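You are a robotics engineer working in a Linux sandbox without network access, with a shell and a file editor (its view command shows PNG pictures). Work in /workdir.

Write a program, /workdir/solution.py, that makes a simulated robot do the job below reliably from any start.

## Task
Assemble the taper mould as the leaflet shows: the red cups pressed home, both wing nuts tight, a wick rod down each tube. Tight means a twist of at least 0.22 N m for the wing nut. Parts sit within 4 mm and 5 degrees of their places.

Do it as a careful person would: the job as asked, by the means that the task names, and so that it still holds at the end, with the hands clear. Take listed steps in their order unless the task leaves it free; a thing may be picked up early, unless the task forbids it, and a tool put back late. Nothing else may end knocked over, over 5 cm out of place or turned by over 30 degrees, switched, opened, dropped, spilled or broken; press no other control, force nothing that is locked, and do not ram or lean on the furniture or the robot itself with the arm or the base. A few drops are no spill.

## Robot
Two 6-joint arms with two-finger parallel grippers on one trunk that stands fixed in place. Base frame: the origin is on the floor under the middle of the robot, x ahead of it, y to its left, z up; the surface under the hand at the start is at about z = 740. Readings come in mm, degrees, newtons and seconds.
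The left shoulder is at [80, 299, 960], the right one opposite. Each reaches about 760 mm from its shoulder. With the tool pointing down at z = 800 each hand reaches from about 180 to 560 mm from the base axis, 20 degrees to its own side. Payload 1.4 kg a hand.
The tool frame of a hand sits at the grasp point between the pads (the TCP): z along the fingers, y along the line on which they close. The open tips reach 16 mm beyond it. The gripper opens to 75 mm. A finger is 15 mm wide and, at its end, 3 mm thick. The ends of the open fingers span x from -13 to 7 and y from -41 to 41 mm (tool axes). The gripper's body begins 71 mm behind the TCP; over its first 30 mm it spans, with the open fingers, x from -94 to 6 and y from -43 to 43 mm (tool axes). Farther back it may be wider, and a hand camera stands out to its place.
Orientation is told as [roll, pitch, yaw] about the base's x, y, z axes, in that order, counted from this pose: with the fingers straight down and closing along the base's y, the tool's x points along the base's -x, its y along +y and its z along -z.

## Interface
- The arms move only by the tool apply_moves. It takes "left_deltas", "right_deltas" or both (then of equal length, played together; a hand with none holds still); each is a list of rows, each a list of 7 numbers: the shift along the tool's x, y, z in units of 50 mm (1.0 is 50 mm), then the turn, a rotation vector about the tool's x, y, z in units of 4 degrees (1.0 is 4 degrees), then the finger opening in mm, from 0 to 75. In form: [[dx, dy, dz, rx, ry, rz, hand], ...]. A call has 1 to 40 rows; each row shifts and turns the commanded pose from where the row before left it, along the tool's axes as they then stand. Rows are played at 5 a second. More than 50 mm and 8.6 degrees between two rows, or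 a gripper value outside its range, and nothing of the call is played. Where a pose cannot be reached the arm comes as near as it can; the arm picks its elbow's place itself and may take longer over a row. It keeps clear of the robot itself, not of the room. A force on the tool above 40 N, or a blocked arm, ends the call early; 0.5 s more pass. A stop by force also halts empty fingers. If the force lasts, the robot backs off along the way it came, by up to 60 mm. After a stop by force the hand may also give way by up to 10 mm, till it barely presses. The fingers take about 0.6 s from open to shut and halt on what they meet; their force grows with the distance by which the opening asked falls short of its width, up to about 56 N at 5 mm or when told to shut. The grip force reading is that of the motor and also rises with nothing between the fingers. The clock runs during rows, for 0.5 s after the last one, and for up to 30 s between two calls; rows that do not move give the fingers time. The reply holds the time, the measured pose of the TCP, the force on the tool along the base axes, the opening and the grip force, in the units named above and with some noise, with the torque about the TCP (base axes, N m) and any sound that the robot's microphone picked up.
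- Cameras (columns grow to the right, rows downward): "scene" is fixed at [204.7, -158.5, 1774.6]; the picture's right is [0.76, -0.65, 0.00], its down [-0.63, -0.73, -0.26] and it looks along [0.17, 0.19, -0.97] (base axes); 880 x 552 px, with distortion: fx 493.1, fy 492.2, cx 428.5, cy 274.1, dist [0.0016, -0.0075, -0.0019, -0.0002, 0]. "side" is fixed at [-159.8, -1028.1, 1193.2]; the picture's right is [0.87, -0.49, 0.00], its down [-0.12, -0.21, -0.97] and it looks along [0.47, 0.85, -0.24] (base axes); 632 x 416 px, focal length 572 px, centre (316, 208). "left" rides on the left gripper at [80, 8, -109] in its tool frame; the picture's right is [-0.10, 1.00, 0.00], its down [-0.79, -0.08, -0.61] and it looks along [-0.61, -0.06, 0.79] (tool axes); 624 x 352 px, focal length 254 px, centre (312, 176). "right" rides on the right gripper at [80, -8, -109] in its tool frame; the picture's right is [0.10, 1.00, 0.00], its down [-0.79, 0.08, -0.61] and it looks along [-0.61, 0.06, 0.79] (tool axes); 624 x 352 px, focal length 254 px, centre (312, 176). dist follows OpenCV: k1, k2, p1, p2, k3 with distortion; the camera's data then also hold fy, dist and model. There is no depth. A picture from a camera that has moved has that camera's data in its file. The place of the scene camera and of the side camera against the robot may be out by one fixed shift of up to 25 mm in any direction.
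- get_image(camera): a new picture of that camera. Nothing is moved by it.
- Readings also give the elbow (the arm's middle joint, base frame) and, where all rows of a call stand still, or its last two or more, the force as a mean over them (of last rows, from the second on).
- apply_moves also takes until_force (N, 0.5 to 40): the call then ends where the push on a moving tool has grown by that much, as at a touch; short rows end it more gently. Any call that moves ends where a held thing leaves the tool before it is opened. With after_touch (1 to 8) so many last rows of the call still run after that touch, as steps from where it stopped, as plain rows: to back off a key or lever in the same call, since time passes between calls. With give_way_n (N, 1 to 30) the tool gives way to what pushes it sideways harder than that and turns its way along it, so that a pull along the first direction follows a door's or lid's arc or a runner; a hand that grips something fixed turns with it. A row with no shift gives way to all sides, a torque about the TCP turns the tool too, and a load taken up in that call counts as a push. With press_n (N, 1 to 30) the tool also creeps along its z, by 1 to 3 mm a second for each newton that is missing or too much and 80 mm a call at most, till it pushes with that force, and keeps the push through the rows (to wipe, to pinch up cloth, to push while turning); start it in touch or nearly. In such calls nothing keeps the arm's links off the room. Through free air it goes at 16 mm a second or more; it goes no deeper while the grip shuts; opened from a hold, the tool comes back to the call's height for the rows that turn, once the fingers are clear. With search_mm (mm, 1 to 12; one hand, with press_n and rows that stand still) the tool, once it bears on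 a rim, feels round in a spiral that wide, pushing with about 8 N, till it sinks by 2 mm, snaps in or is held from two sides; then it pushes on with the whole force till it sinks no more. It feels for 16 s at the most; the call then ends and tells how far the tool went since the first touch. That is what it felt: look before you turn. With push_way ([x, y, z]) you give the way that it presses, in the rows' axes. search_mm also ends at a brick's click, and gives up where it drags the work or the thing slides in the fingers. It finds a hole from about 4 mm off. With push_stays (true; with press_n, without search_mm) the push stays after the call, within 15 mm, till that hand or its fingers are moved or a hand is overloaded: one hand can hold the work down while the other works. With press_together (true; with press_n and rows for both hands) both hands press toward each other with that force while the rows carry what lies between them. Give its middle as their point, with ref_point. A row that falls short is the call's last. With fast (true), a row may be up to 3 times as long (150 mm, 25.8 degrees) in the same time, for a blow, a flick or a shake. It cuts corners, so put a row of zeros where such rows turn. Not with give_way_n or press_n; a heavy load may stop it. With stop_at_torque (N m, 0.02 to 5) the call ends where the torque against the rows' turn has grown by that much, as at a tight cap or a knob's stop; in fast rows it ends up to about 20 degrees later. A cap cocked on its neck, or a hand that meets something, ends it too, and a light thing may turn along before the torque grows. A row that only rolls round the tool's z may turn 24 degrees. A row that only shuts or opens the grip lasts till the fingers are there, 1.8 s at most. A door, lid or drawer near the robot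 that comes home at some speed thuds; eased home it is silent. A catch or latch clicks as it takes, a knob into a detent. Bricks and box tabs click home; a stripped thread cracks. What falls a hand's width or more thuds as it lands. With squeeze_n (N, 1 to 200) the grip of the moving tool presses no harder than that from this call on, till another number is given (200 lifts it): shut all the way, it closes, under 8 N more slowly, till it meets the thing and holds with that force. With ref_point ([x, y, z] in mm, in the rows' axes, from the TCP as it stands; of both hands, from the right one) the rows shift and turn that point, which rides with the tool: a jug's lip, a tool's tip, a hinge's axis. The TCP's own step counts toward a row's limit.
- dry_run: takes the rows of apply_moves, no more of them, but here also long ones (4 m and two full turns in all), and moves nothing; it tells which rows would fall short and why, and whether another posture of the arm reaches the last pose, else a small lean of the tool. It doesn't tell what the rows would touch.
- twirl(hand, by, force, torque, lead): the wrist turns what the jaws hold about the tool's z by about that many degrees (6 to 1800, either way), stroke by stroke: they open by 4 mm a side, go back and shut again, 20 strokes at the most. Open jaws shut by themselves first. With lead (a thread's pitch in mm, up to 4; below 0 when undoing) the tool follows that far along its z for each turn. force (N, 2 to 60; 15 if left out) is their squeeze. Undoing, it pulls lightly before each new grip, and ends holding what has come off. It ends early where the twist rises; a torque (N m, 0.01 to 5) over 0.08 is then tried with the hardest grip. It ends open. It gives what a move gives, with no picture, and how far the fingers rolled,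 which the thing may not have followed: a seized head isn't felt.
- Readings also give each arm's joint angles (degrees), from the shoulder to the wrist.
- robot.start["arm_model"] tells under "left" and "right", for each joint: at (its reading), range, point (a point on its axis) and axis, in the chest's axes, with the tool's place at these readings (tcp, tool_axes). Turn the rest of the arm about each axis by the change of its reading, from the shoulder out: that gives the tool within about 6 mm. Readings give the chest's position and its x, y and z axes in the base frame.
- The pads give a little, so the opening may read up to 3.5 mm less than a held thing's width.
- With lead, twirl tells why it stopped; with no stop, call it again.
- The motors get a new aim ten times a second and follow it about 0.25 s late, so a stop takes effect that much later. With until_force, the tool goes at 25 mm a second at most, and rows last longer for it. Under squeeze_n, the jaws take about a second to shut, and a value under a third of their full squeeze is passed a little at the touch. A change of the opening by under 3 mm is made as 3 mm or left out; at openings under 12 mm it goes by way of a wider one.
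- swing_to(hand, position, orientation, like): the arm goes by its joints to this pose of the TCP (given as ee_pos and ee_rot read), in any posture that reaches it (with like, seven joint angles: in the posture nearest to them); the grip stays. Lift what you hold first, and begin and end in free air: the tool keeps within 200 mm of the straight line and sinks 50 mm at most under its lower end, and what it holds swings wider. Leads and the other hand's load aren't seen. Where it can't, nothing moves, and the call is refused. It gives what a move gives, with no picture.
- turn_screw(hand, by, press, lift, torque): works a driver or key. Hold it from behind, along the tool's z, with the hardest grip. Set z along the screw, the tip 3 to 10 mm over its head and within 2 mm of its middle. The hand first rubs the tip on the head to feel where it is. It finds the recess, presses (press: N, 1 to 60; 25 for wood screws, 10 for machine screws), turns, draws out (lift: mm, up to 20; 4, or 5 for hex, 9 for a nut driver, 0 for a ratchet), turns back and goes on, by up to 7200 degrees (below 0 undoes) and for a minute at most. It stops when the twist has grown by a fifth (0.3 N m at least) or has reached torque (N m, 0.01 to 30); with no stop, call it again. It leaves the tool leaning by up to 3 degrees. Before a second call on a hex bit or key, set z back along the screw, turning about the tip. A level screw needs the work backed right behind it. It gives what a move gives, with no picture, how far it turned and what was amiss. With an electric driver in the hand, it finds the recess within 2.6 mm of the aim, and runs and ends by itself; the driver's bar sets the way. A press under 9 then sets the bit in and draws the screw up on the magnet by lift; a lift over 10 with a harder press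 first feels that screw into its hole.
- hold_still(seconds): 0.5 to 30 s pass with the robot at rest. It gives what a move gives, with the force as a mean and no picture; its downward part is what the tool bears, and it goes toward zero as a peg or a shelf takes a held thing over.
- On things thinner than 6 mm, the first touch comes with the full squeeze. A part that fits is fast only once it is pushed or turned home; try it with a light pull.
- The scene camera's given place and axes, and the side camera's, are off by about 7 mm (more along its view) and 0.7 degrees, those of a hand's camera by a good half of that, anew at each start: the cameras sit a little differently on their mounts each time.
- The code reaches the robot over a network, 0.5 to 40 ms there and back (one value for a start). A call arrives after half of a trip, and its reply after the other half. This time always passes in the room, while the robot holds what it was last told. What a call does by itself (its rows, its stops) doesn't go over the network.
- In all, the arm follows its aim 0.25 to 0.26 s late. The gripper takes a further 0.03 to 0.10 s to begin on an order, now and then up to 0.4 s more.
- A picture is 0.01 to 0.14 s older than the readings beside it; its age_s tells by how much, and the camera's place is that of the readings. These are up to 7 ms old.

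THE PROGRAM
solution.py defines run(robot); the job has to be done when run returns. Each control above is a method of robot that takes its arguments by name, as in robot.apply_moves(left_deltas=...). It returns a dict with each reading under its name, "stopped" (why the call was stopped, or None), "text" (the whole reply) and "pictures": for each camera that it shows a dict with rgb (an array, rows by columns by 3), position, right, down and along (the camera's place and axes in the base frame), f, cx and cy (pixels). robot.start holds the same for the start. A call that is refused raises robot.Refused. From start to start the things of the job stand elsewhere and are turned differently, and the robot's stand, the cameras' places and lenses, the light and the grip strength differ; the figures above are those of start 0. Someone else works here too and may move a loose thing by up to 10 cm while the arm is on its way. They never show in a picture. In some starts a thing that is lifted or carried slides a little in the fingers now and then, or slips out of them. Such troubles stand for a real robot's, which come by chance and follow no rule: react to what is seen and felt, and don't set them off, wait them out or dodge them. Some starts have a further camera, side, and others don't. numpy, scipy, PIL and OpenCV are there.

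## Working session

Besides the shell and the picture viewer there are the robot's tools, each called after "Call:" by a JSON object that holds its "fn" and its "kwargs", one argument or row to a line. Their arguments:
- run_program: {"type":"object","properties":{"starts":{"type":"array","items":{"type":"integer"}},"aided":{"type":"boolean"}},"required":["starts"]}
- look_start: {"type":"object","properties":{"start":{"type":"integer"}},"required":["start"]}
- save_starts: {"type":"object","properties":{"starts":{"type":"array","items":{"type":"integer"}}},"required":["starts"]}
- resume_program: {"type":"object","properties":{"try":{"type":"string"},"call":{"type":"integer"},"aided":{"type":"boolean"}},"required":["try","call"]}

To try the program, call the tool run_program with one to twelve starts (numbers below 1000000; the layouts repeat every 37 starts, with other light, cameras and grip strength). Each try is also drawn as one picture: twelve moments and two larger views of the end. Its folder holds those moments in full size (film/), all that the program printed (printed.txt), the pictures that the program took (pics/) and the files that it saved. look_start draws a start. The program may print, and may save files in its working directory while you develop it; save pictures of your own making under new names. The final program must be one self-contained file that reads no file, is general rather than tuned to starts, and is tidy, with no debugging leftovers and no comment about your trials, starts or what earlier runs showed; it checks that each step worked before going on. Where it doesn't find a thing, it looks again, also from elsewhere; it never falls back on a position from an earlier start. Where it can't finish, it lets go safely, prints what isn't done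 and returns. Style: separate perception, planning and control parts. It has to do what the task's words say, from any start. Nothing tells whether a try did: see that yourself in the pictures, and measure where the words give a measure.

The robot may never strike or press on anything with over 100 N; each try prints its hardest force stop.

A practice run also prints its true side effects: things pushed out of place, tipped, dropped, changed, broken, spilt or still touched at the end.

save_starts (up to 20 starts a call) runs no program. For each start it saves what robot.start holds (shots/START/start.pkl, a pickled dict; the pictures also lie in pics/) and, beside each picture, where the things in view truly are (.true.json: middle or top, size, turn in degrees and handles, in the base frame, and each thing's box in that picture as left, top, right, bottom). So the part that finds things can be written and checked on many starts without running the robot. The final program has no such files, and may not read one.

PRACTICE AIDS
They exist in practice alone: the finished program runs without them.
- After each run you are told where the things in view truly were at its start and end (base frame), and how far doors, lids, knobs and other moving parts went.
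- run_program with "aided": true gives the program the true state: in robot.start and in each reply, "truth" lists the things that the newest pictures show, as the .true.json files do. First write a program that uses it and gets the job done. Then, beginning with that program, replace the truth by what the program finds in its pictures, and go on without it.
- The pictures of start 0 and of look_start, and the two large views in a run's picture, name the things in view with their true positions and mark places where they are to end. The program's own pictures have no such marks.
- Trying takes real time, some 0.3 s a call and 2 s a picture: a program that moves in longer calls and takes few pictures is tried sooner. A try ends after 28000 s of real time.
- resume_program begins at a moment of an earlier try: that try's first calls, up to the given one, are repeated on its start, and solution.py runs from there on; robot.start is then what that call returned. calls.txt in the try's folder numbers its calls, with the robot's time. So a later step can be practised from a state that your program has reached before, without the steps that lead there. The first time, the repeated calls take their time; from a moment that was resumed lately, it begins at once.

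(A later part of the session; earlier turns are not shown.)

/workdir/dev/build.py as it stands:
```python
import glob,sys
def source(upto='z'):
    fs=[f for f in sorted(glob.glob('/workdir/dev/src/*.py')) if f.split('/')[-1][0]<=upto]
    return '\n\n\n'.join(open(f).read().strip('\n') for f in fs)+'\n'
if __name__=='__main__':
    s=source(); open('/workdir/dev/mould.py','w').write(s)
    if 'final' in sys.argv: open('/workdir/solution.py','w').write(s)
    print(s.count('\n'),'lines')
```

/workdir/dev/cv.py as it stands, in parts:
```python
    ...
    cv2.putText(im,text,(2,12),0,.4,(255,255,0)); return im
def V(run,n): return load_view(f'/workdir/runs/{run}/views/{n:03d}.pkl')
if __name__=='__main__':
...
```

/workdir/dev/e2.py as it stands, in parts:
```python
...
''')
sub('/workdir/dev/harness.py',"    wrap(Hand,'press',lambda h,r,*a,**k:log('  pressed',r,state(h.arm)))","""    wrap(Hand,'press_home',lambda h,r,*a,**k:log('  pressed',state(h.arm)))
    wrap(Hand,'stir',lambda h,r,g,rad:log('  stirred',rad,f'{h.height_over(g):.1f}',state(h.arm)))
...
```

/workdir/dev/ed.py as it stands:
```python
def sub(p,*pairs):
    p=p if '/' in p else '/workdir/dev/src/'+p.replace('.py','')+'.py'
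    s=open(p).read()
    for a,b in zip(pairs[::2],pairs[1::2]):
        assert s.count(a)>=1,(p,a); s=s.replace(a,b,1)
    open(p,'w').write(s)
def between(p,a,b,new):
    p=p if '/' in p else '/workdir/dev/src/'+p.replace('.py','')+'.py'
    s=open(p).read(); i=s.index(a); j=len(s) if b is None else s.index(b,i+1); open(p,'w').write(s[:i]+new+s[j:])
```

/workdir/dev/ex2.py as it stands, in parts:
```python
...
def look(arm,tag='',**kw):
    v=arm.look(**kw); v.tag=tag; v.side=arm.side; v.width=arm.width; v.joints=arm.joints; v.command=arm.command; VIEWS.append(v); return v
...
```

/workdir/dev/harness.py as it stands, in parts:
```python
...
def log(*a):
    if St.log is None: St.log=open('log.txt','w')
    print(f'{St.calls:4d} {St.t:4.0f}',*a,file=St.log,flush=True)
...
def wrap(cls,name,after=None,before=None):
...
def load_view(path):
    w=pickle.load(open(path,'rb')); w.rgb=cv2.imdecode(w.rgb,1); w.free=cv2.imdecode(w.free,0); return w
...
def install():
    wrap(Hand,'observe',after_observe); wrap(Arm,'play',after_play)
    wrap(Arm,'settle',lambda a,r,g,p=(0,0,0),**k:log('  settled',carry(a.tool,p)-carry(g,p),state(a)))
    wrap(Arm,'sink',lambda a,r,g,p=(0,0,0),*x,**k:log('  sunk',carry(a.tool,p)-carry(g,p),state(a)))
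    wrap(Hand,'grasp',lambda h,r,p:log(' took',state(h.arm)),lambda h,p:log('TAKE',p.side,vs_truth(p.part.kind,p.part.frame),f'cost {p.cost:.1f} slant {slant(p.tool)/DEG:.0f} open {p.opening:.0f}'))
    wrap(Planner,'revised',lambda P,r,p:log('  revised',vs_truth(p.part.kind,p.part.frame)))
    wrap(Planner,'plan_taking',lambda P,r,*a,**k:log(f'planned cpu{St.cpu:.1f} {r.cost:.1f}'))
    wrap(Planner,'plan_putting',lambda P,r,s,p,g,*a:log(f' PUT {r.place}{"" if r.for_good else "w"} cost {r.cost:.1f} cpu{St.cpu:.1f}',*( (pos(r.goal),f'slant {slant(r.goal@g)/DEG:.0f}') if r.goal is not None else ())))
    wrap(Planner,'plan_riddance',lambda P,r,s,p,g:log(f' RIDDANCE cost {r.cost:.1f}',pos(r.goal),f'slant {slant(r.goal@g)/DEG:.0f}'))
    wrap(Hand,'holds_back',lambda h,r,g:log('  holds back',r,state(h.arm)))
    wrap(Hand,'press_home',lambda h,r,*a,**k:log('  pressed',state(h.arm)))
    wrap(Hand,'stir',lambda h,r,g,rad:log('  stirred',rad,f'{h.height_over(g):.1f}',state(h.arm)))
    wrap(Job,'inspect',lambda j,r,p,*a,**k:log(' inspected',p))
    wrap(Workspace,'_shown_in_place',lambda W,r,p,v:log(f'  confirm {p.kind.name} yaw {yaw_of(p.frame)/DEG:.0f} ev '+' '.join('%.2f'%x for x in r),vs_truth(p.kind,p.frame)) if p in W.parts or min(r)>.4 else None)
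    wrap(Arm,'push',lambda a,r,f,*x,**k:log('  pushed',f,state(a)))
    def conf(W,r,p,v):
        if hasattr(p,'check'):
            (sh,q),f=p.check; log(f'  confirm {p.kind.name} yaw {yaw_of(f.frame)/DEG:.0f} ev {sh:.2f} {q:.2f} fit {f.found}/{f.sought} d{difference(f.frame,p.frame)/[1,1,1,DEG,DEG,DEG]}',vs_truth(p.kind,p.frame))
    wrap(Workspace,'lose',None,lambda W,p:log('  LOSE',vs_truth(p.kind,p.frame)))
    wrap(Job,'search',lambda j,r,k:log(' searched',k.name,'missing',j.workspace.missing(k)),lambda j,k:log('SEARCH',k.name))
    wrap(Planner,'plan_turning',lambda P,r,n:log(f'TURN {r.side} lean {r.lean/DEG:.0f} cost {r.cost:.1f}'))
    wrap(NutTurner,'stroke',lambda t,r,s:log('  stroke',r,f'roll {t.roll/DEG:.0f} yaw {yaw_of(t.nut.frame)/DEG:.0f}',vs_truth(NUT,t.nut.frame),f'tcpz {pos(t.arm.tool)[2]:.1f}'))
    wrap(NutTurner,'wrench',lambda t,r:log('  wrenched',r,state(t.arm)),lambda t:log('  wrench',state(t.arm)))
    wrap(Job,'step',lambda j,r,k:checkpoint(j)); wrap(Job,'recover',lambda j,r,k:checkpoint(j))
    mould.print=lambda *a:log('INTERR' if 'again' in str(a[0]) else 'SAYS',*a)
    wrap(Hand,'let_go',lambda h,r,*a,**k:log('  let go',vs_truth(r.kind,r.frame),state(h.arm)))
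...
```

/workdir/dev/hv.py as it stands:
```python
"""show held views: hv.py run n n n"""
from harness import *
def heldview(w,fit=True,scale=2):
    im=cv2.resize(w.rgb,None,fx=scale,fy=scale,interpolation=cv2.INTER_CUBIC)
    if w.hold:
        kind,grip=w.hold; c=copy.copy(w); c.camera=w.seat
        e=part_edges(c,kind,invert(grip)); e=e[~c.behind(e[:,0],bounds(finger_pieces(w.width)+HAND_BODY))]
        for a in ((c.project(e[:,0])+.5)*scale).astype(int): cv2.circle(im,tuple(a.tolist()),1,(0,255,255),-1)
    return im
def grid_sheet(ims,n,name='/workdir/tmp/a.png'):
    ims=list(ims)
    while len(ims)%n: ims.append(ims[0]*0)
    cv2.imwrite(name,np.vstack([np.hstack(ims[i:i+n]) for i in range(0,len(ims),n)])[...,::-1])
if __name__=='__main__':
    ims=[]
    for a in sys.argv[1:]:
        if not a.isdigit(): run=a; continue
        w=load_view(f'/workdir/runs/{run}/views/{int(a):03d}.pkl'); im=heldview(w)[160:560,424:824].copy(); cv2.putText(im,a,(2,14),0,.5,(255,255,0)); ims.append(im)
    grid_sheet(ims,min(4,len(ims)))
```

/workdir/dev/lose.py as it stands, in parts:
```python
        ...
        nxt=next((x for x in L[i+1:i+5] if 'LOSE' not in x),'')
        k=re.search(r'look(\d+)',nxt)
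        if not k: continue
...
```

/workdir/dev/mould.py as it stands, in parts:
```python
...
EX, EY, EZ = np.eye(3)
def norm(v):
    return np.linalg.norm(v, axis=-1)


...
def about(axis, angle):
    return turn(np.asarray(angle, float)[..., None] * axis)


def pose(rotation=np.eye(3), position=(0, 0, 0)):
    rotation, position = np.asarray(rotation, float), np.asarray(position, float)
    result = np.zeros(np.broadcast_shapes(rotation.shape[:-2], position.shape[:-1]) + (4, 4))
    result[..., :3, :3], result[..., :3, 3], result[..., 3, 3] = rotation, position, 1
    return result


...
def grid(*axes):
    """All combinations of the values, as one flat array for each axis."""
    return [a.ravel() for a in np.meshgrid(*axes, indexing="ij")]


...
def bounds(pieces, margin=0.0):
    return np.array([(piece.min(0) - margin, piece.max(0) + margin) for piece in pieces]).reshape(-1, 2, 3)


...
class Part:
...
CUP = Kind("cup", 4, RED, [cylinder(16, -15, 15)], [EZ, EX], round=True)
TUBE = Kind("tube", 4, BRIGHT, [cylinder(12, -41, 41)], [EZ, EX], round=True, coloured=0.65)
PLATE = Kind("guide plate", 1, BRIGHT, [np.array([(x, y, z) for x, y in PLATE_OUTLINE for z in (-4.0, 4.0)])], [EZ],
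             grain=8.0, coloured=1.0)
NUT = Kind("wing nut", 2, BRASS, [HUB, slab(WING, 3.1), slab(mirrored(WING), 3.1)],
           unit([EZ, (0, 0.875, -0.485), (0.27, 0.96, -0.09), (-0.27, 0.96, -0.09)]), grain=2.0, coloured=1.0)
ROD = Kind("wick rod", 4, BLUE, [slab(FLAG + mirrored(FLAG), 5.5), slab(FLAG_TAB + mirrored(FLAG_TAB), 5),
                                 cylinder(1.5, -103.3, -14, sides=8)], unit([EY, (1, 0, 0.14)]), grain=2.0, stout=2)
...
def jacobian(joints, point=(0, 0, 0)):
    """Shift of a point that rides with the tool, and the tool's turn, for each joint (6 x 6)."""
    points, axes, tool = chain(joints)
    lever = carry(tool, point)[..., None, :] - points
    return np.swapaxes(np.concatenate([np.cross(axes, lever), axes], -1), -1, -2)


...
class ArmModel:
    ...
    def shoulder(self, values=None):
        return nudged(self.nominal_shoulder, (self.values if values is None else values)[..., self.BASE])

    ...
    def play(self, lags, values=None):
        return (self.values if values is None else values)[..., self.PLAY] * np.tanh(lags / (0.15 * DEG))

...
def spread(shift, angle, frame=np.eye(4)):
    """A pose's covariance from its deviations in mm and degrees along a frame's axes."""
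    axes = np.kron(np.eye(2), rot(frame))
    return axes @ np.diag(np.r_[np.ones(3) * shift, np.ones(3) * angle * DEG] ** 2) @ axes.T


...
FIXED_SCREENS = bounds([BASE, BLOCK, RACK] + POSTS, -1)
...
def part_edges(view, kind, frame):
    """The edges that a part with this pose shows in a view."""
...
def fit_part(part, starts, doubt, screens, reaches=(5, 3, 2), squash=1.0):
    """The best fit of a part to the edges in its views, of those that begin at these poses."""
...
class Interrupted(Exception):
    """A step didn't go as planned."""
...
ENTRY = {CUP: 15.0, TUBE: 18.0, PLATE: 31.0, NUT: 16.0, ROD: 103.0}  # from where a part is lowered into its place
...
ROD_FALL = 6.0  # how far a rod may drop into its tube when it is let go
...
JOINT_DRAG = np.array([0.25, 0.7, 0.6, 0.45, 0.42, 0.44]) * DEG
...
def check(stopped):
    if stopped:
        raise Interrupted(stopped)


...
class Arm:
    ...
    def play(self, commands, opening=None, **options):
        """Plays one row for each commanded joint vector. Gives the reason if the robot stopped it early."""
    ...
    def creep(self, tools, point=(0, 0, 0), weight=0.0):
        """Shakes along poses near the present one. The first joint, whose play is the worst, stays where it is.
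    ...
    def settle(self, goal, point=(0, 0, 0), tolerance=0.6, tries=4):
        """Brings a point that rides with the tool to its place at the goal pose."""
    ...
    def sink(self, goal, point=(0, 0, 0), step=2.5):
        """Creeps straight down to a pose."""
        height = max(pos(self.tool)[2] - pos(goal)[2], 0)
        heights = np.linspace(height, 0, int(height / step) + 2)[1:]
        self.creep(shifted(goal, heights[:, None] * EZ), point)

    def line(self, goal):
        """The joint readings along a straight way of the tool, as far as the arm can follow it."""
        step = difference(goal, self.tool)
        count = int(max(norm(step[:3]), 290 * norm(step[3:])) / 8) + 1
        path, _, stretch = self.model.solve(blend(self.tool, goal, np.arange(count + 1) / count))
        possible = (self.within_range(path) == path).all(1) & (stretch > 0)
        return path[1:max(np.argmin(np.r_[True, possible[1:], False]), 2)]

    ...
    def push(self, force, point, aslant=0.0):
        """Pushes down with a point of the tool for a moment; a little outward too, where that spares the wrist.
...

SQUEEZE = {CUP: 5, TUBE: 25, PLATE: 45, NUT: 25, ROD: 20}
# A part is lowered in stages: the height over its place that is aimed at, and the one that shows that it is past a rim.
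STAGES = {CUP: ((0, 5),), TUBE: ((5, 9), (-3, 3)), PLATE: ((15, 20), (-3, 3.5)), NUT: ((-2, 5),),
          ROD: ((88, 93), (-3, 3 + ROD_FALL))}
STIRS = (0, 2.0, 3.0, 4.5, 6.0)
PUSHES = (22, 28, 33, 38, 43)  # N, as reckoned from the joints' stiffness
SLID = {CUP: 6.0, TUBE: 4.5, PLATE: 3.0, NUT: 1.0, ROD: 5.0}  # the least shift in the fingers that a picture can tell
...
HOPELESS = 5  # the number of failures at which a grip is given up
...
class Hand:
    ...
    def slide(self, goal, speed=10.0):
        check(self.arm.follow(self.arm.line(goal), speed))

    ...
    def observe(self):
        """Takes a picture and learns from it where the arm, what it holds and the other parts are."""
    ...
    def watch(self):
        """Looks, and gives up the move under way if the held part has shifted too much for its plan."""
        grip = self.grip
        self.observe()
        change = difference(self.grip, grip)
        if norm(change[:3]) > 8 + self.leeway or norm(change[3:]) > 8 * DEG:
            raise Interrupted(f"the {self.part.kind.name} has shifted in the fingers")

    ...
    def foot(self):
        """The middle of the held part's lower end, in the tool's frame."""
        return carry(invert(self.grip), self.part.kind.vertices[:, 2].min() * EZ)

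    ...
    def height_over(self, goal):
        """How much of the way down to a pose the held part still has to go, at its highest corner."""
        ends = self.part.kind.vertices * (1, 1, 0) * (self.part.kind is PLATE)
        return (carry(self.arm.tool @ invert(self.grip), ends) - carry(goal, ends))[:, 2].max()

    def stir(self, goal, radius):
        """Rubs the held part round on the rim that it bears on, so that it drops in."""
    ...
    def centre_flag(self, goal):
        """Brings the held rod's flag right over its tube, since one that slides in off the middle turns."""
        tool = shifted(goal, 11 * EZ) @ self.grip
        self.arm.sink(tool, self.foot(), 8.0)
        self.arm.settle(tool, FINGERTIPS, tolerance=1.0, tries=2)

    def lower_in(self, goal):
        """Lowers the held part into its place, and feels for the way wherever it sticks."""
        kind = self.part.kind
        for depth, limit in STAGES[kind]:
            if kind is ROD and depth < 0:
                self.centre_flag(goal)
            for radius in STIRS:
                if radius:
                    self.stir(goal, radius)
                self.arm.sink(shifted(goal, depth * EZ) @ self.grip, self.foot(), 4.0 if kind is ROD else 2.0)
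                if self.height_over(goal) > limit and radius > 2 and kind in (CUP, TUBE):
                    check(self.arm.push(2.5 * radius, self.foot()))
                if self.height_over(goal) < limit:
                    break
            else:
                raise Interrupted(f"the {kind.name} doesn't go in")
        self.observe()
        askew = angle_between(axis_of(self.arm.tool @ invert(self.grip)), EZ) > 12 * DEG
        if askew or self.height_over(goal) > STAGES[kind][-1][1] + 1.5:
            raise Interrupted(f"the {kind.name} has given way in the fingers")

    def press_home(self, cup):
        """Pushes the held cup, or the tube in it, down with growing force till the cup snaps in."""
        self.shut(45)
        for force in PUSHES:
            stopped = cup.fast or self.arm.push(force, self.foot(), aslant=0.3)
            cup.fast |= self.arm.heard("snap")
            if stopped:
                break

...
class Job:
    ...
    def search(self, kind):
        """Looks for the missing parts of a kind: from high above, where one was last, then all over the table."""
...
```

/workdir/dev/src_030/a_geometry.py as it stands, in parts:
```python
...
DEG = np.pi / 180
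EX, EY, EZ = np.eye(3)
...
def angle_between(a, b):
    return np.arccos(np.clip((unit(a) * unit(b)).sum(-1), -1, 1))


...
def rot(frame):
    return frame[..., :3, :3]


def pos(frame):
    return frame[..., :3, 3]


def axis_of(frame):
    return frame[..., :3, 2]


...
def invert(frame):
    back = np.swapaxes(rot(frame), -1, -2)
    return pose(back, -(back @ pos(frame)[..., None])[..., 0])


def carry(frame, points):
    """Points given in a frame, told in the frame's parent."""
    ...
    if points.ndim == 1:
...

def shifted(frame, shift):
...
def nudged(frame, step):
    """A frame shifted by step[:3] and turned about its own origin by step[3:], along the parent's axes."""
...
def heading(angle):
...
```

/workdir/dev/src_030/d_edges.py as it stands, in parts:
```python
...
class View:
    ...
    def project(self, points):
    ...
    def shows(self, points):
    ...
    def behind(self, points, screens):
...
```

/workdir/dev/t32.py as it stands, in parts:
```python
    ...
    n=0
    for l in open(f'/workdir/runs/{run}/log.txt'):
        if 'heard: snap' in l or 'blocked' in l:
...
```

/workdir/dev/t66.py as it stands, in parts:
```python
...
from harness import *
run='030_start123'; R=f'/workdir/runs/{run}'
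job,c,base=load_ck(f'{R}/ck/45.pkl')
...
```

```bash
cd /workdir/dev; python3 - <<'EOF'
from ed import *
sub('m_arm','''    def line(self, goal):''','''    def dip(self, goal, point, depth):
        """Swings a point of the tool down through its place at a pose, from this far above it to as far below.

        The shoulder alone does it, since one joint keeps to its way better than several do.
        """
        fall = rot(self.model.shoulder()) @ jacobian(self.joints, point)[:3, 1]
        self.settle(shifted(goal, depth * fall / fall[2]), point, tries=3)
        angle = (carry(goal, point)[2] - carry(self.tool, point)[2] - depth) / fall[2] + JOINT_DRAG[1]
        check(self.play(self.command + np.outer(np.r_[1:7, 6] / 6 * angle, np.arange(6) == 1)))

    def line(self, goal):''')
sub('n_hand','SQUEEZE = {CUP: 5, TUBE: 25,','SQUEEZE = {CUP: 5, TUBE: 40,',
'''STAGES = {CUP: ((0, 5),), TUBE: ((5, 9), (-3, 3)), PLATE: ((15, 20), (-3, 3.5)), NUT: ((-2, 5),),
          ROD: ((88, 93), (-3, 3 + ROD_FALL))}
STIRS = (0, 2.0, 3.0, 4.5, 6.0)
''','''STAGES = {CUP: ((0, 5),), TUBE: ((-3, 3),), PLATE: ((15, 20), (-3, 3.5)), NUT: ((-2, 5),),
          ROD: ((88, 93), (-3, 3 + ROD_FALL))}
STIRS = (0, 2.0, 3.0, 4.5, 6.0)
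HOPS = np.r_[np.zeros((1, 3)), 1.5 * heading(np.arange(3) * 120 * DEG)]  # where a tube is tried, one after the other
CUP_DEPTH = 12.0
''')
between('n_hand','    def lower_in(self, goal):','    def press_home(self, cup):','''    def stir_in(self, goal):
        """Lowers the held part into its place, and feels for the way wherever it sticks. Tells whether that worked."""
        kind = self.part.kind
        for depth, limit in STAGES[kind]:
            if kind is ROD and depth < 0:
                self.centre_flag(goal)
            for radius in STIRS:
                if radius:
                    self.stir(goal, radius)
                self.arm.sink(shifted(goal, depth * EZ) @ self.grip, self.foot(), 4.0 if kind is ROD else 2.0)
                if self.height_over(goal) > limit and radius > 2 and kind is CUP:
                    check(self.arm.push(2.5 * radius, self.foot()))
                if self.height_over(goal) < limit:
                    break
            else:
                return False
        return True

    def twist_down(self, goal, limit, weight):
        """Twists the held tube to and fro under a light weight, unless it is within this height of its place already.

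        Tells whether it is then.
        """
        if self.height_over(goal) > limit:
            steps = np.zeros((13, 6))
            steps[:, 2], steps[:, 5] = self.height_over(goal) - 1.5, 8 * DEG * np.sin(np.arange(13) * np.pi / 3)
            self.arm.creep(nudged(goal, steps) @ self.grip, self.foot(), weight)
        return self.height_over(goal) < limit

    def hop_in(self, goal):
        """Dips the held tube into its cup, and lifts it again where it meets the rim. Tells whether it went in.

        It is never forced, since it would wedge in the cup or swing in the fingers.
        """
        (depth, limit), = STAGES[TUBE]
        for aim in shifted(goal, HOPS):
            self.arm.dip(shifted(aim, CUP_DEPTH * EZ) @ self.grip, self.foot(), 6.0)
            if self.twist_down(aim, CUP_DEPTH - 2.7, 0.5):
                self.arm.sink(shifted(aim, depth * EZ) @ self.grip, self.foot(), 2.0)
                if self.twist_down(aim, limit, 2.0):
                    return True
            self.slide(shifted(aim, ENTRY[TUBE] * EZ) @ self.grip)
            self.watch()
        self.failures = HOPELESS
        return False

    def lower_in(self, goal):
        kind = self.part.kind
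        if not (self.hop_in if kind is TUBE else self.stir_in)(goal):
            raise Interrupted(f"the {kind.name} doesn't go in")
        self.observe()
        askew = angle_between(axis_of(self.arm.tool @ invert(self.grip)), EZ) > 12 * DEG
        if askew or self.height_over(goal) > STAGES[kind][-1][1] + 1.5:
            raise Interrupted(f"the {kind.name} has given way in the fingers")

''')
sub('/workdir/dev/harness.py',"    wrap(Hand,'stir',","""    wrap(Hand,'twist_down',lambda h,r,g,l,w:log(f'  twisted {w} h {h.height_over(g):.1f}',r,(carry(h.arm.tool,h.foot())-pos(g))[:2]),lambda h,g,l,w:log(f'  at h {h.height_over(g):.1f}') if h.height_over(g)>l else None)
    wrap(Hand,'stir',""")
EOF
python3 build.py; grep -n "def shifted" -A6 src/a_geometry.py; grep -n "class Part" -B2 -A62 src/*.py | cut -d- -f3- | head -80; grep -n "def fit_pose" -A45 src/d_edges.py
```

```text
2918 lines
88:def shifted(frame, shift):
89-    return pose(rot(frame), pos(frame) + shift)
90-
91-
92-def nudged(frame, step):
93-    """A frame shifted by step[:3] and turned about its own origin by step[3:], along the parent's axes."""
94-    return pose(turn(step[..., 3:]) @ rot(frame), pos(frame) + step[..., :3])

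@dataclass(eq=False)
src/b_shapes.py:97:class Part:
    kind: Kind
    frame: np.ndarray
    views: list = field(default_factory=list)  # the latest pictures that show it where it is
    place: int = None  # the number of its place, once it is in the mould
    sharp: bool = False  # whether its pose has been fitted to these views
    assurance: float = 0.0  # how sure it is which end of a cup is the open one, up to 1
    clarity: float = 1.0  # the share of its outline that the views show where it was fitted
    fast: bool = False  # whether a cup has been pressed home, a nut tightened, or a rod put in for good
    checked: bool = False  # whether it has been seen in its place since it was last handled
    doubts: int = 0  # how many looks in a row have shown it there, but not as it should sit

    @property
    def slack(self):
        return self.place is not None and self.kind in (CUP, NUT, ROD) and not self.fast

    @property
    def doubtful(self):
        """A patch of the table's wood may pass for a nut by its colour, but not by its outline."""
        return self.kind is NUT and self.place is None and self.clarity < 0.45

    @property
    def middle(self):
        return carry(self.frame, self.kind.middle)

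    @property
    def pieces(self):
        return [carry(self.frame, piece) for piece in self.kind.pieces]

    @property
    def tilt(self):
        return angle_between(axis_of(self.frame), EZ)

    def overlap(self, other):
        """The share of this part that lies inside another."""
        points = carry(invert(other.frame) @ self.frame, self.kind.skin)
        heights = [(points @ planes[:, :3].T + planes[:, 3]).max(1) for planes in map(faces, other.kind.pieces)]
        return (np.min(heights, 0) < 1).mean()


WING = [(7.9, -2.9), (14.9, 0.2), (18.95, 8.1), (17, 15.4), (11.7, 14.2), (7.3, 6.2)]
HUB = np.r_[cylinder(8.4, -5.3, 0, sides=20)[:20], cylinder(7.2, 0, 6.3, sides=20)[20:]]
FLAG, FLAG_TAB = [(14.9, -7), (14.9, 4.6), (9, 10.65)], [(10.6, -7), (4.9, -14.3)]
PLATE_OUTLINE = [(i * x, j * y) for x, y in ((150, 17), (145, 22)) for i in (-1, 1) for j in (-1, 1)]

CUP = Kind("cup", 4, RED, [cylinder(16, -15, 15)], [EZ, EX], round=True)
TUBE = Kind("tube", 4, BRIGHT, [cylinder(12, -41, 41)], [EZ, EX], round=True, coloured=0.65)
PLATE = Kind("guide plate", 1, BRIGHT, [np.array([(x, y, z) for x, y in PLATE_OUTLINE for z in (-4.0, 4.0)])], [EZ],
             grain=8.0, coloured=1.0)
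NUT = Kind("wing nut", 2, BRASS, [HUB, slab(WING, 3.1), slab(mirrored(WING), 3.1)],
           unit([EZ, (0, 0.875, -0.485), (0.27, 0.96, -0.09), (-0.27, 0.96, -0.09)]), grain=2.0, coloured=1.0)
ROD = Kind("wick rod", 4, BLUE, [slab(FLAG + mirrored(FLAG), 5.5), slab(FLAG_TAB + mirrored(FLAG_TAB), 5),
                                 cylinder(1.5, -103.3, -14, sides=8)], unit([EY, (1, 0, 0.14)]), grain=2.0, stout=2)
KINDS = (PLATE, CUP, ROD, NUT, TUBE)
ORDER = (CUP, TUBE, PLATE, NUT, ROD)  # as on the leaflet
PLACES = {
    CUP: [pose(position=(0, y, BASE_TOP + 15)) for y in SOCKETS],
    TUBE: [pose(position=(0, y, 826.0)) for y in SOCKETS],
    PLATE: [pose(about(EZ, np.pi / 2), (0, 0, POST_TOP + 4))],
    NUT: [pose(position=(0, y, THREAD_START)) for y in STUDS],
    ROD: [pose(position=(0, y, 874.0)) for y in SOCKETS],
}

186:def fit_pose(views, outline, start, doubt, reaches, guess=None):
187-    """Moves a frame till the edges that outline(view, frame) gives lie on those in the pictures.
188-
189-    The frame is believed to be near start, with the covariance doubt.
190-    """
191-    fit, prior = Fit(start if guess is None else guess, np.zeros((6, 6))), np.linalg.inv(doubt)
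192-    for reach in reaches:
193-        matches, fit.sought = [], 0
194-        for view in views:
195-            edges = outline(view, fit.frame)
196-            edges = edges[view.shows(edges[:, 0])]
197-            fit.sought += len(edges)
198-            if len(edges):
199-                pixels, normals, steps = search_edges(view, edges, reach)
200-                seen = steps > 0.15
201-                matches.append((view, carry(invert(fit.frame), edges[seen, 0]), pixels[seen], normals[seen]))
202-        if not matches:
203-            fit.found = 0
204-            break
205-        tolerance = max(0.6, reach / 4)
206-        for _ in range(3):
207-            errors, slopes = map(np.concatenate, zip(*(edge_equations(fit.frame, *match) for match in matches)))
208-            weighted = slopes.T / (1 + (errors / tolerance) ** 2) ** 2 / tolerance ** 2
209-            fit.information, fit.found = weighted @ slopes, int((abs(errors) < 1).sum())
210-            pull = weighted @ errors + prior @ difference(start, fit.frame)
211-            fit.frame = nudged(fit.frame, np.linalg.solve(fit.information + prior, pull))
212-    step = difference(fit.frame, start)
213-    fit.surprise = step @ prior @ step
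214-    return fit
215-
216-
217-def edge_equations(frame, view, local_points, pixels, normals):
218-    points = carry(frame, local_points)
219-    seen = (points - pos(view.camera)) @ rot(view.camera)
220-    depth, across = np.maximum(seen[:, 2:], 1), normals * view.focal
221-    slopes = np.c_[across / depth, -(across * seen[:, :2]).sum(1, keepdims=True) / depth ** 2] @ rot(view.camera).T
222-    return ((pixels - view.project(points)) * normals).sum(1), np.c_[slopes, np.cross(points - pos(frame), slopes)]
223-
224-
225-def fit_camera(views, outline, start, doubt, reaches, guess=None):
226-    """Finds the camera's pose from the edges of fixed things, which outline(view) gives."""
227-    for view in views:
228-        view.camera = start
229-    guess = None if guess is None else start @ invert(guess) @ start
230-    edges = {view: outline(view) for view in views}
231-    fit = fit_pose(views, lambda view, frame: moved_edges(frame @ invert(start), edges[view]), start, doubt, reaches,
```

```bash
cd /workdir; for f in runs/0*/log.txt; do grep -H -B2 "confirm cup.*ttilt \([5-9]\|[1-9][0-9]\) " $f | grep "look\|confirm" | cut -c1-150; done
```

```text
runs/030_start128/log.txt- 312  707   look74 r 122/173 s12 m[ 0.4 -0.6  0.1] cpu0.2 n=03124
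runs/030_start128/log.txt: 312  707   confirm cup yaw -45 ev 0.92 0.76 0.24 cup [  0.  26. 782.] tilt 0 err [ 0.  0. -5.] ttilt 32 tyaw -13
runs/030_start128/log.txt- 326  738   look75 r 104/152 s8 m[ 0.  -0.6  0.1] cpu0.3 n=03124
runs/030_start128/log.txt: 326  738   confirm cup yaw -45 ev 0.93 0.74 0.12 cup [  0.  26. 782.] tilt 0 err [-1.  5. -5.] ttilt 59 tyaw -130
runs/030_start141/log.txt- 304  701   look69 r 168/184 s4 m[-0.  -0.2  0.1] cpu0.4 n=04124
runs/030_start141/log.txt: 304  701   confirm cup yaw -75 ev 1.00 0.87 0.33 cup [  0.  78. 782.] tilt 0 err [ 0.  0. -5.] ttilt 32 tyaw 175
runs/030_start141/log.txt- 319  730   look70 r 144/168 s7 m[ 0.3 -0.5 -0.1] cpu0.3 n=04124
runs/030_start141/log.txt: 319  730   confirm cup yaw -75 ev 0.93 0.85 0.40 cup [  0.  78. 782.] tilt 0 err [ 1.  0. -6.] ttilt 39 tyaw 155
```

```bash
cd /workdir/dev; cat > t81.py <<'EOF'
from harness import *
import glob,re
yaw,tilt=grid(np.arange(0,360,30)*DEG,np.array([30,50])*DEG)
COCKED=pose(about(EZ,yaw)@about(EX,tilt),5*EZ)
for f in sorted(glob.glob('/workdir/runs/03[04]_*/log.txt')):
    n=None
    for l in open(f):
        m=re.search(r'look(\d+) ',l)
        if m: n=int(m[1])
        m=re.search(r'confirm cup yaw \S+ ev (\S+) (\S+) (\S+) cup \[\s*\S+\s+(\S+).*ttilt (\d+) tyaw (\S+)',l)
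        if m and (int(m[5])>4 or float(m[3])<.47 or n%4==0):
            w=load_view(f.replace('log.txt',f'views/{n:03d}.pkl')); place=pose(position=(0,float(m[4]),782))
            screens=np.r_[FIXED_SCREENS,bounds([carry(fr,p) for k,fr,pl in w.parts if norm(pos(fr)-pos(place))>5 for p in k.pieces],-1)]
            part=Part(CUP,place,[w]); t=time.process_time()
            a=fit_part(part,[place],spread((2,2,.5),(1,1,4)),screens); b=fit_part(part,place@COCKED,spread((3,3,1.5),10),screens)
            ax=axis_of(b.frame)
            print(f[-11:-8],n,'ev',m[1],m[3],'ttilt',m[5],m[6],f'seated {a.found}/{a.sought} {a.share:.2f} cocked {b.found}/{b.sought} {b.share:.2f}',pos(b.frame)-pos(place),f'tilt {angle_between(ax,EZ)/DEG:.0f} az {np.arctan2(ax[1],ax[0])/DEG:.0f} cpu {time.process_time()-t:.1f}', '<<<'*(b.share>a.share+.1))
EOF
OMP_NUM_THREADS=1 python3 t81.py
```

```text
123 28 ev 1.00 0.65 ttilt 0 22 seated 62/97 0.64 cocked 66/97 0.68 [-0.7  0.   6.2] tilt 50 az -154 cpu 0.3 
123 36 ev 0.93 0.46 ttilt 0 79 seated 49/107 0.46 cocked 52/81 0.64 [-0.1 -0.3  4.7] tilt 24 az -34 cpu 0.2 <<<
123 40 ev 0.87 0.53 ttilt 0 -26 seated 44/86 0.51 cocked 66/84 0.79 [1.1 0.3 5.3] tilt 16 az 6 cpu 0.3 <<<
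123 52 ev 1.00 0.56 ttilt 0 -57 seated 53/98 0.54 cocked 62/98 0.63 [-0.2  2.8  5.6] tilt 48 az 124 cpu 0.3 
124 20 ev 1.00 0.54 ttilt 0 172 seated 52/96 0.54 cocked 60/94 0.64 [0.  1.2 5.7] tilt 48 az 33 cpu 0.3 
124 32 ev 0.82 0.57 ttilt 0 30 seated 54/95 0.57 cocked 39/72 0.54 [0.  0.2 4.4] tilt 31 az -56 cpu 0.3 
128 74 ev 0.92 0.24 ttilt 32 -13 seated 26/108 0.24 cocked 65/89 0.73 [0.9 3.  2.9] tilt 28 az 97 cpu 0.3 <<<
128 75 ev 0.93 0.12 ttilt 59 -130 seated 11/95 0.12 cocked 49/100 0.49 [-0.3 -1.9  6.2] tilt 27 az -79 cpu 0.3 <<<
129 20 ev 1.00 0.68 ttilt 0 -145 seated 60/89 0.67 cocked 55/88 0.62 [-0.8  0.   5.9] tilt 48 az 96 cpu 0.3 
129 28 ev 1.00 0.62 ttilt 0 176 seated 61/96 0.64 cocked 65/95 0.68 [0.9 1.  5.8] tilt 48 az 59 cpu 0.3 
129 36 ev 0.99 0.60 ttilt 0 -59 seated 59/101 0.58 cocked 51/78 0.65 [-0.2 -0.7  4.6] tilt 31 az -23 cpu 0.3 
129 48 ev 0.70 0.51 ttilt 0 94 seated 33/66 0.50 cocked 31/49 0.63 [0.6 0.4 4.7] tilt 34 az 93 cpu 0.3 <<<
134 45 ev 0.91 0.45 ttilt 0 -13 seated 50/111 0.45 cocked 54/85 0.64 [-0.1  1.3  4.4] tilt 25 az 35 cpu 0.3 <<<
135 24 ev 1.00 0.59 ttilt 0 -125 seated 56/97 0.58 cocked 56/95 0.59 [0.4 0.5 5.7] tilt 50 az 117 cpu 0.3 
135 52 ev 0.94 0.65 ttilt 0 38 seated 58/89 0.65 cocked 50/79 0.63 [-0.7 -1.   5.1] tilt 29 az -78 cpu 0.3 
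139 28 ev 0.97 0.53 ttilt 0 137 seated 46/93 0.49 cocked 60/92 0.65 [-0.6 -0.5  5.9] tilt 48 az -64 cpu 0.3 <<<
139 36 ev 0.93 0.60 ttilt 0 -39 seated 65/109 0.60 cocked 55/85 0.65 [-0.1  0.8  4.3] tilt 27 az 37 cpu 0.3 
139 48 ev 0.92 0.56 ttilt 0 18 seated 60/108 0.56 cocked 60/85 0.71 [-0.3  1.1  4.8] tilt 25 az 65 cpu 0.3 <<<
140 20 ev 1.00 0.60 ttilt 0 -94 seated 63/99 0.64 cocked 70/99 0.71 [ 0.9 -0.1  5.7] tilt 46 az 60 cpu 0.3 
140 28 ev 1.00 0.62 ttilt 0 58 seated 61/98 0.62 cocked 61/99 0.62 [-0.1  0.2  5.7] tilt 51 az -58 cpu 0.3 
140 40 ev 1.00 0.55 ttilt 0 -60 seated 61/104 0.59 cocked 57/82 0.70 [-0.2  0.7  4.5] tilt 31 az 21 cpu 0.3 <<<
141 33 ev 0.63 0.46 ttilt 0 163 seated 28/62 0.45 cocked 37/59 0.63 [0.5 2.  4.5] tilt 19 az 101 cpu 0.3 <<<
141 40 ev 0.93 0.52 ttilt 0 -158 seated 56/105 0.53 cocked 52/79 0.66 [0.1 0.3 4.5] tilt 24 az 26 cpu 0.3 <<<
141 69 ev 1.00 0.33 ttilt 32 175 seated 27/90 0.30 cocked 63/88 0.72 [-1.4  1.6  8.2] tilt 28 az 109 cpu 0.3 <<<
141 70 ev 0.93 0.40 ttilt 39 155 seated 33/84 0.39 cocked 63/85 0.74 [-1.1  2.4  8. ] tilt 40 az 117 cpu 0.3 <<<
142 20 ev 1.00 0.60 ttilt 0 82 seated 60/99 0.61 cocked 63/98 0.64 [0.7 0.7 5.9] tilt 49 az 117 cpu 0.3 
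142 48 ev 1.00 0.66 ttilt 0 -46 seated 62/95 0.65 cocked 60/95 0.63 [ 0.3 -0.4  5.8] tilt 47 az -116 cpu 0.3 
143 37 ev 0.74 0.36 ttilt 0 -13 seated 31/74 0.42 cocked 33/55 0.60 [-0.3 -0.   4.7] tilt 33 az -60 cpu 0.2 <<<
123 20 ev 1.00 0.61 ttilt 0 -83 seated 59/98 0.60 cocked 59/98 0.60 [ 0.2 -0.7  5.7] tilt 47 az -148 cpu 0.2 
123 28 ev 1.00 0.66 ttilt 0 82 seated 64/97 0.66 cocked 55/96 0.57 [-1.   0.2  5.6] tilt 47 az -92 cpu 0.2 
123 36 ev 0.94 0.49 ttilt 0 57 seated 53/108 0.49 cocked 44/83 0.53 [0.2 0.5 4.9] tilt 23 az -69 cpu 0.2 
124 20 ev 1.00 0.55 ttilt 0 -179 seated 53/96 0.55 cocked 66/95 0.69 [0.1 1.  6.1] tilt 48 az 33 cpu 0.2 <<<
124 28 ev 0.99 0.52 ttilt 0 41 seated 57/103 0.55 cocked 53/81 0.65 [0.  0.5 4.4] tilt 33 az 20 cpu 0.2 <<<
124 36 ev 1.00 0.66 ttilt 0 30 seated 64/95 0.67 cocked 62/95 0.65 [-0.3 -0.4  6.4] tilt 47 az -66 cpu 0.2 
128 24 ev 0.98 0.71 ttilt 0 93 seated 59/85 0.69 cocked 50/86 0.58 [-0.9 -0.3  5.9] tilt 48 az -93 cpu 0.2 
129 20 ev 0.86 0.65 ttilt 0 -160 seated 51/78 0.65 cocked 47/77 0.61 [0.9 0.  5.5] tilt 48 az 89 cpu 0.2 
129 28 ev 1.00 0.68 ttilt 0 146 seated 65/95 0.68 cocked 63/94 0.67 [0.2 1.3 6.1] tilt 47 az 33 cpu 0.2 
129 36 ev 0.94 0.50 ttilt 0 -57 seated 53/105 0.50 cocked 54/81 0.67 [-0.2 -0.7  4.4] tilt 26 az -34 cpu 0.2 <<<
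129 48 ev 0.99 0.46 ttilt 0 78 seated 47/105 0.45 cocked 54/82 0.66 [-0.2  1.4  4.2] tilt 31 az 46 cpu 0.2 <<<
134 36 ev 0.93 0.60 ttilt 0 -29 seated 61/108 0.56 cocked 57/82 0.70 [0.4 0.7 4. ] tilt 25 az 24 cpu 0.2 <<<
134 44 ev 0.74 0.63 ttilt 0 177 seated 59/94 0.63 cocked 48/72 0.67 [ 0.4 -0.2  5.1] tilt 17 az -69 cpu 0.2 
135 28 ev 1.00 0.55 ttilt 0 -142 seated 53/96 0.55 cocked 61/94 0.65 [1.  0.7 6.6] tilt 48 az 89 cpu 0.2 
135 36 ev 1.00 0.65 ttilt 0 -98 seated 61/94 0.65 cocked 59/93 0.63 [0.2 1.2 6.3] tilt 48 az 32 cpu 0.2 
135 48 ev 0.94 0.66 ttilt 0 38 seated 58/88 0.66 cocked 53/78 0.68 [-0.8 -0.5  4.7] tilt 28 az -83 cpu 0.2 
139 20 ev 1.00 0.62 ttilt 0 -39 seated 61/99 0.62 cocked 52/93 0.56 [-0.9  0.2  4.9] tilt 48 az -94 cpu 0.2 
139 28 ev 1.00 0.60 ttilt 0 117 seated 61/98 0.62 cocked 64/98 0.65 [-0.5 -0.6  6.1] tilt 46 az -64 cpu 0.2 
139 36 ev 0.93 0.56 ttilt 0 -58 seated 61/108 0.56 cocked 54/84 0.64 [-0.   0.9  4.3] tilt 27 az 25 cpu 0.2 
139 44 ev 0.61 0.46 ttilt 0 -78 seated 29/62 0.47 cocked 30/47 0.64 [-0.4  0.6  4.8] tilt 29 az -62 cpu 0.2 <<<
140 20 ev 1.00 0.62 ttilt 0 -109 seated 61/99 0.62 cocked 70/99 0.71 [-0.1  1.   6.2] tilt 45 az 34 cpu 0.2 
140 32 ev 1.00 0.59 ttilt 0 129 seated 62/99 0.63 cocked 67/98 0.68 [0.7 0.  6.1] tilt 46 az -61 cpu 0.2 
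140 44 ev 0.99 0.58 ttilt 0 -68 seated 61/104 0.59 cocked 50/82 0.61 [0.2 0.8 4.1] tilt 32 az 14 cpu 0.2 
140 60 ev 0.78 0.56 ttilt 0 41 seated 57/97 0.59 cocked 48/75 0.64 [ 1.1 -0.5  4.2] tilt 18 az -39 cpu 0.2 
141 24 ev 1.00 0.64 ttilt 0 25 seated 57/95 0.60 cocked 59/94 0.63 [ 0.  -1.1  6.1] tilt 49 az -149 cpu 0.2 
141 32 ev 1.00 0.50 ttilt 0 180 seated 52/105 0.50 cocked 57/82 0.70 [-0.4 -0.9  4.4] tilt 31 az -52 cpu 0.2 <<<
141 48 ev 1.00 0.61 ttilt 0 -94 seated 61/94 0.65 cocked 63/93 0.68 [-0.2 -0.6  6. ] tilt 50 az -113 cpu 0.2 
142 28 ev 1.00 0.64 ttilt 0 45 seated 58/95 0.61 cocked 62/95 0.65 [-0.1 -0.8  6.3] tilt 47 az -147 cpu 0.2 
143 32 ev 0.93 0.60 ttilt 0 74 seated 59/107 0.55 cocked 56/83 0.67 [-0.3  0.6  4.6] tilt 28 az 27 cpu 0.2 <<<
143 39 ev 0.99 0.46 ttilt 0 -2 seated 46/105 0.44 cocked 51/83 0.61 [0.4 0.3 4.3] tilt 35 az -81 cpu 0.2 <<<
143 48 ev 1.00 0.62 ttilt 0 129 seated 59/98 0.60 cocked 62/97 0.64 [-0.7 -0.5  5.8] tilt 48 az -66 cpu 0.3 
147 28 ev 1.00 0.68 ttilt 0 12 seated 63/96 0.66 cocked 55/95 0.58 [0.2 1.1 5.8] tilt 48 az 118 cpu 0.3 
147 36 ev 1.00 0.60 ttilt 0 129 seated 56/97 0.58 cocked 63/96 0.66 [-0.4  0.6  6.2] tilt 53 az 147 cpu 0.2 
```

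```bash
cd /workdir/dev; grep -n "FIXED_SCREENS =" -B1 -A3 src/*.py; grep -n "def behind" -A8 src/d_edges.py;  grep -n "def screened" -A16 src/*.py; cat > t82.py <<'EOF'
from harness import *
from hv import grid_sheet
ims=[]
for run,n,y in (('030_start128',74,26),('030_start128',75,26),('030_start141',69,78),('030_start141',70,78),('030_start143',37,None),('030_start134',45,None),('030_start123',36,None),('030_start141',33,None)):
    w=load_view(f'/workdir/runs/{run}/views/{n:03d}.pkl')
    if y is None:
        import re
        L=open(f'/workdir/runs/{run}/log.txt').read(); y=float(re.search(r'look%d .*?confirm cup.*?cup \[\s*\S+\s+(\S+)'%n,L,re.S)[1])
    place=pose(position=(0,y,782)); screens=np.r_[FIXED_SCREENS,bounds([carry(fr,p) for k,fr,pl in w.parts if norm(pos(fr)-pos(place))>5 for p in k.pieces],-1)]
    e=part_edges(w,CUP,place); e=e[~w.behind(e[:,0],screens)]; e=e[w.shows(e[:,0])]; s=4
    im=cv2.resize(w.rgb,None,fx=s,fy=s,interpolation=cv2.INTER_CUBIC)
    for a in ((w.project(e[:,0])+.5)*s).astype(int): cv2.circle(im,tuple(a.tolist()),1,(0,255,255),-1)
    c=((w.project(pos(place)+5*EZ))*s).astype(int); im=np.pad(im,((200,200),(200,200),(0,0)))[c[1]:c[1]+400,c[0]:c[0]+400].copy(); cv2.putText(im,run[-3:]+' '+str(n),(2,14),0,.5,(255,255,0)); ims.append(im)
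grid_sheet(ims,4)
EOF
python3 t82.py
```

```text
src/e_board.py-4-
src/e_board.py:5:FIXED_SCREENS = bounds([BASE, BLOCK, RACK] + POSTS, -1)
src/e_board.py-6-
src/e_board.py-7-
src/e_board.py-8-def box_edges(view, box, contrast, spacing, near_level):
74:    def behind(self, points, screens):
75-        return screened(points, pos(self.camera), screens)
76-
77-    def paint(self, image, pieces, value, margin=0):
78-        """Fills the outlines of convex pieces into an image."""
79-        for piece in pieces:
80-            depths = self.depth(piece) - 8
81-            if depths.min() < 0 < depths.max():
82-                front, back = grid(np.flatnonzero(depths > 0), np.flatnonzero(depths <= 0))
src/d_edges.py:8:def screened(points, eyes, screens):
src/d_edges.py-9-    """Whether boxes, given by their bounds, stand between the points and the eyes."""
src/d_edges.py-10-    way = eyes - points
src/d_edges.py-11-    way = np.where(abs(way) < 1e-9, 1e-9, way)
src/d_edges.py-12-    shares = (screens - points[..., None, None, :]) / way[:, None, None]
src/d_edges.py-13-    enter, leave = shares.min(2).max(2), shares.max(2).min(2)
src/d_edges.py-14-    return ((leave > enter) & (enter * norm(way)[:, None] > 3) & (enter < 1)).any(1)
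src/d_edges.py-15-
src/d_edges.py-16-
src/d_edges.py-17-class View:
src/d_edges.py-18-    """A picture with its camera, and a mask of the pixels that nothing of the robot hides."""
src/d_edges.py-19-
src/d_edges.py-20-    def __init__(self, picture, frame=np.eye(4)):
src/d_edges.py-21-        self.rgb = picture["rgb"]
src/d_edges.py-22-        self.focal = np.array([picture["f"], picture.get("fy", picture["f"])])
src/d_edges.py-23-        self.centre = np.array([picture["cx"], picture["cy"]]) - 0.5
src/d_edges.py-24-        self.distortion = picture.get("dist")
```

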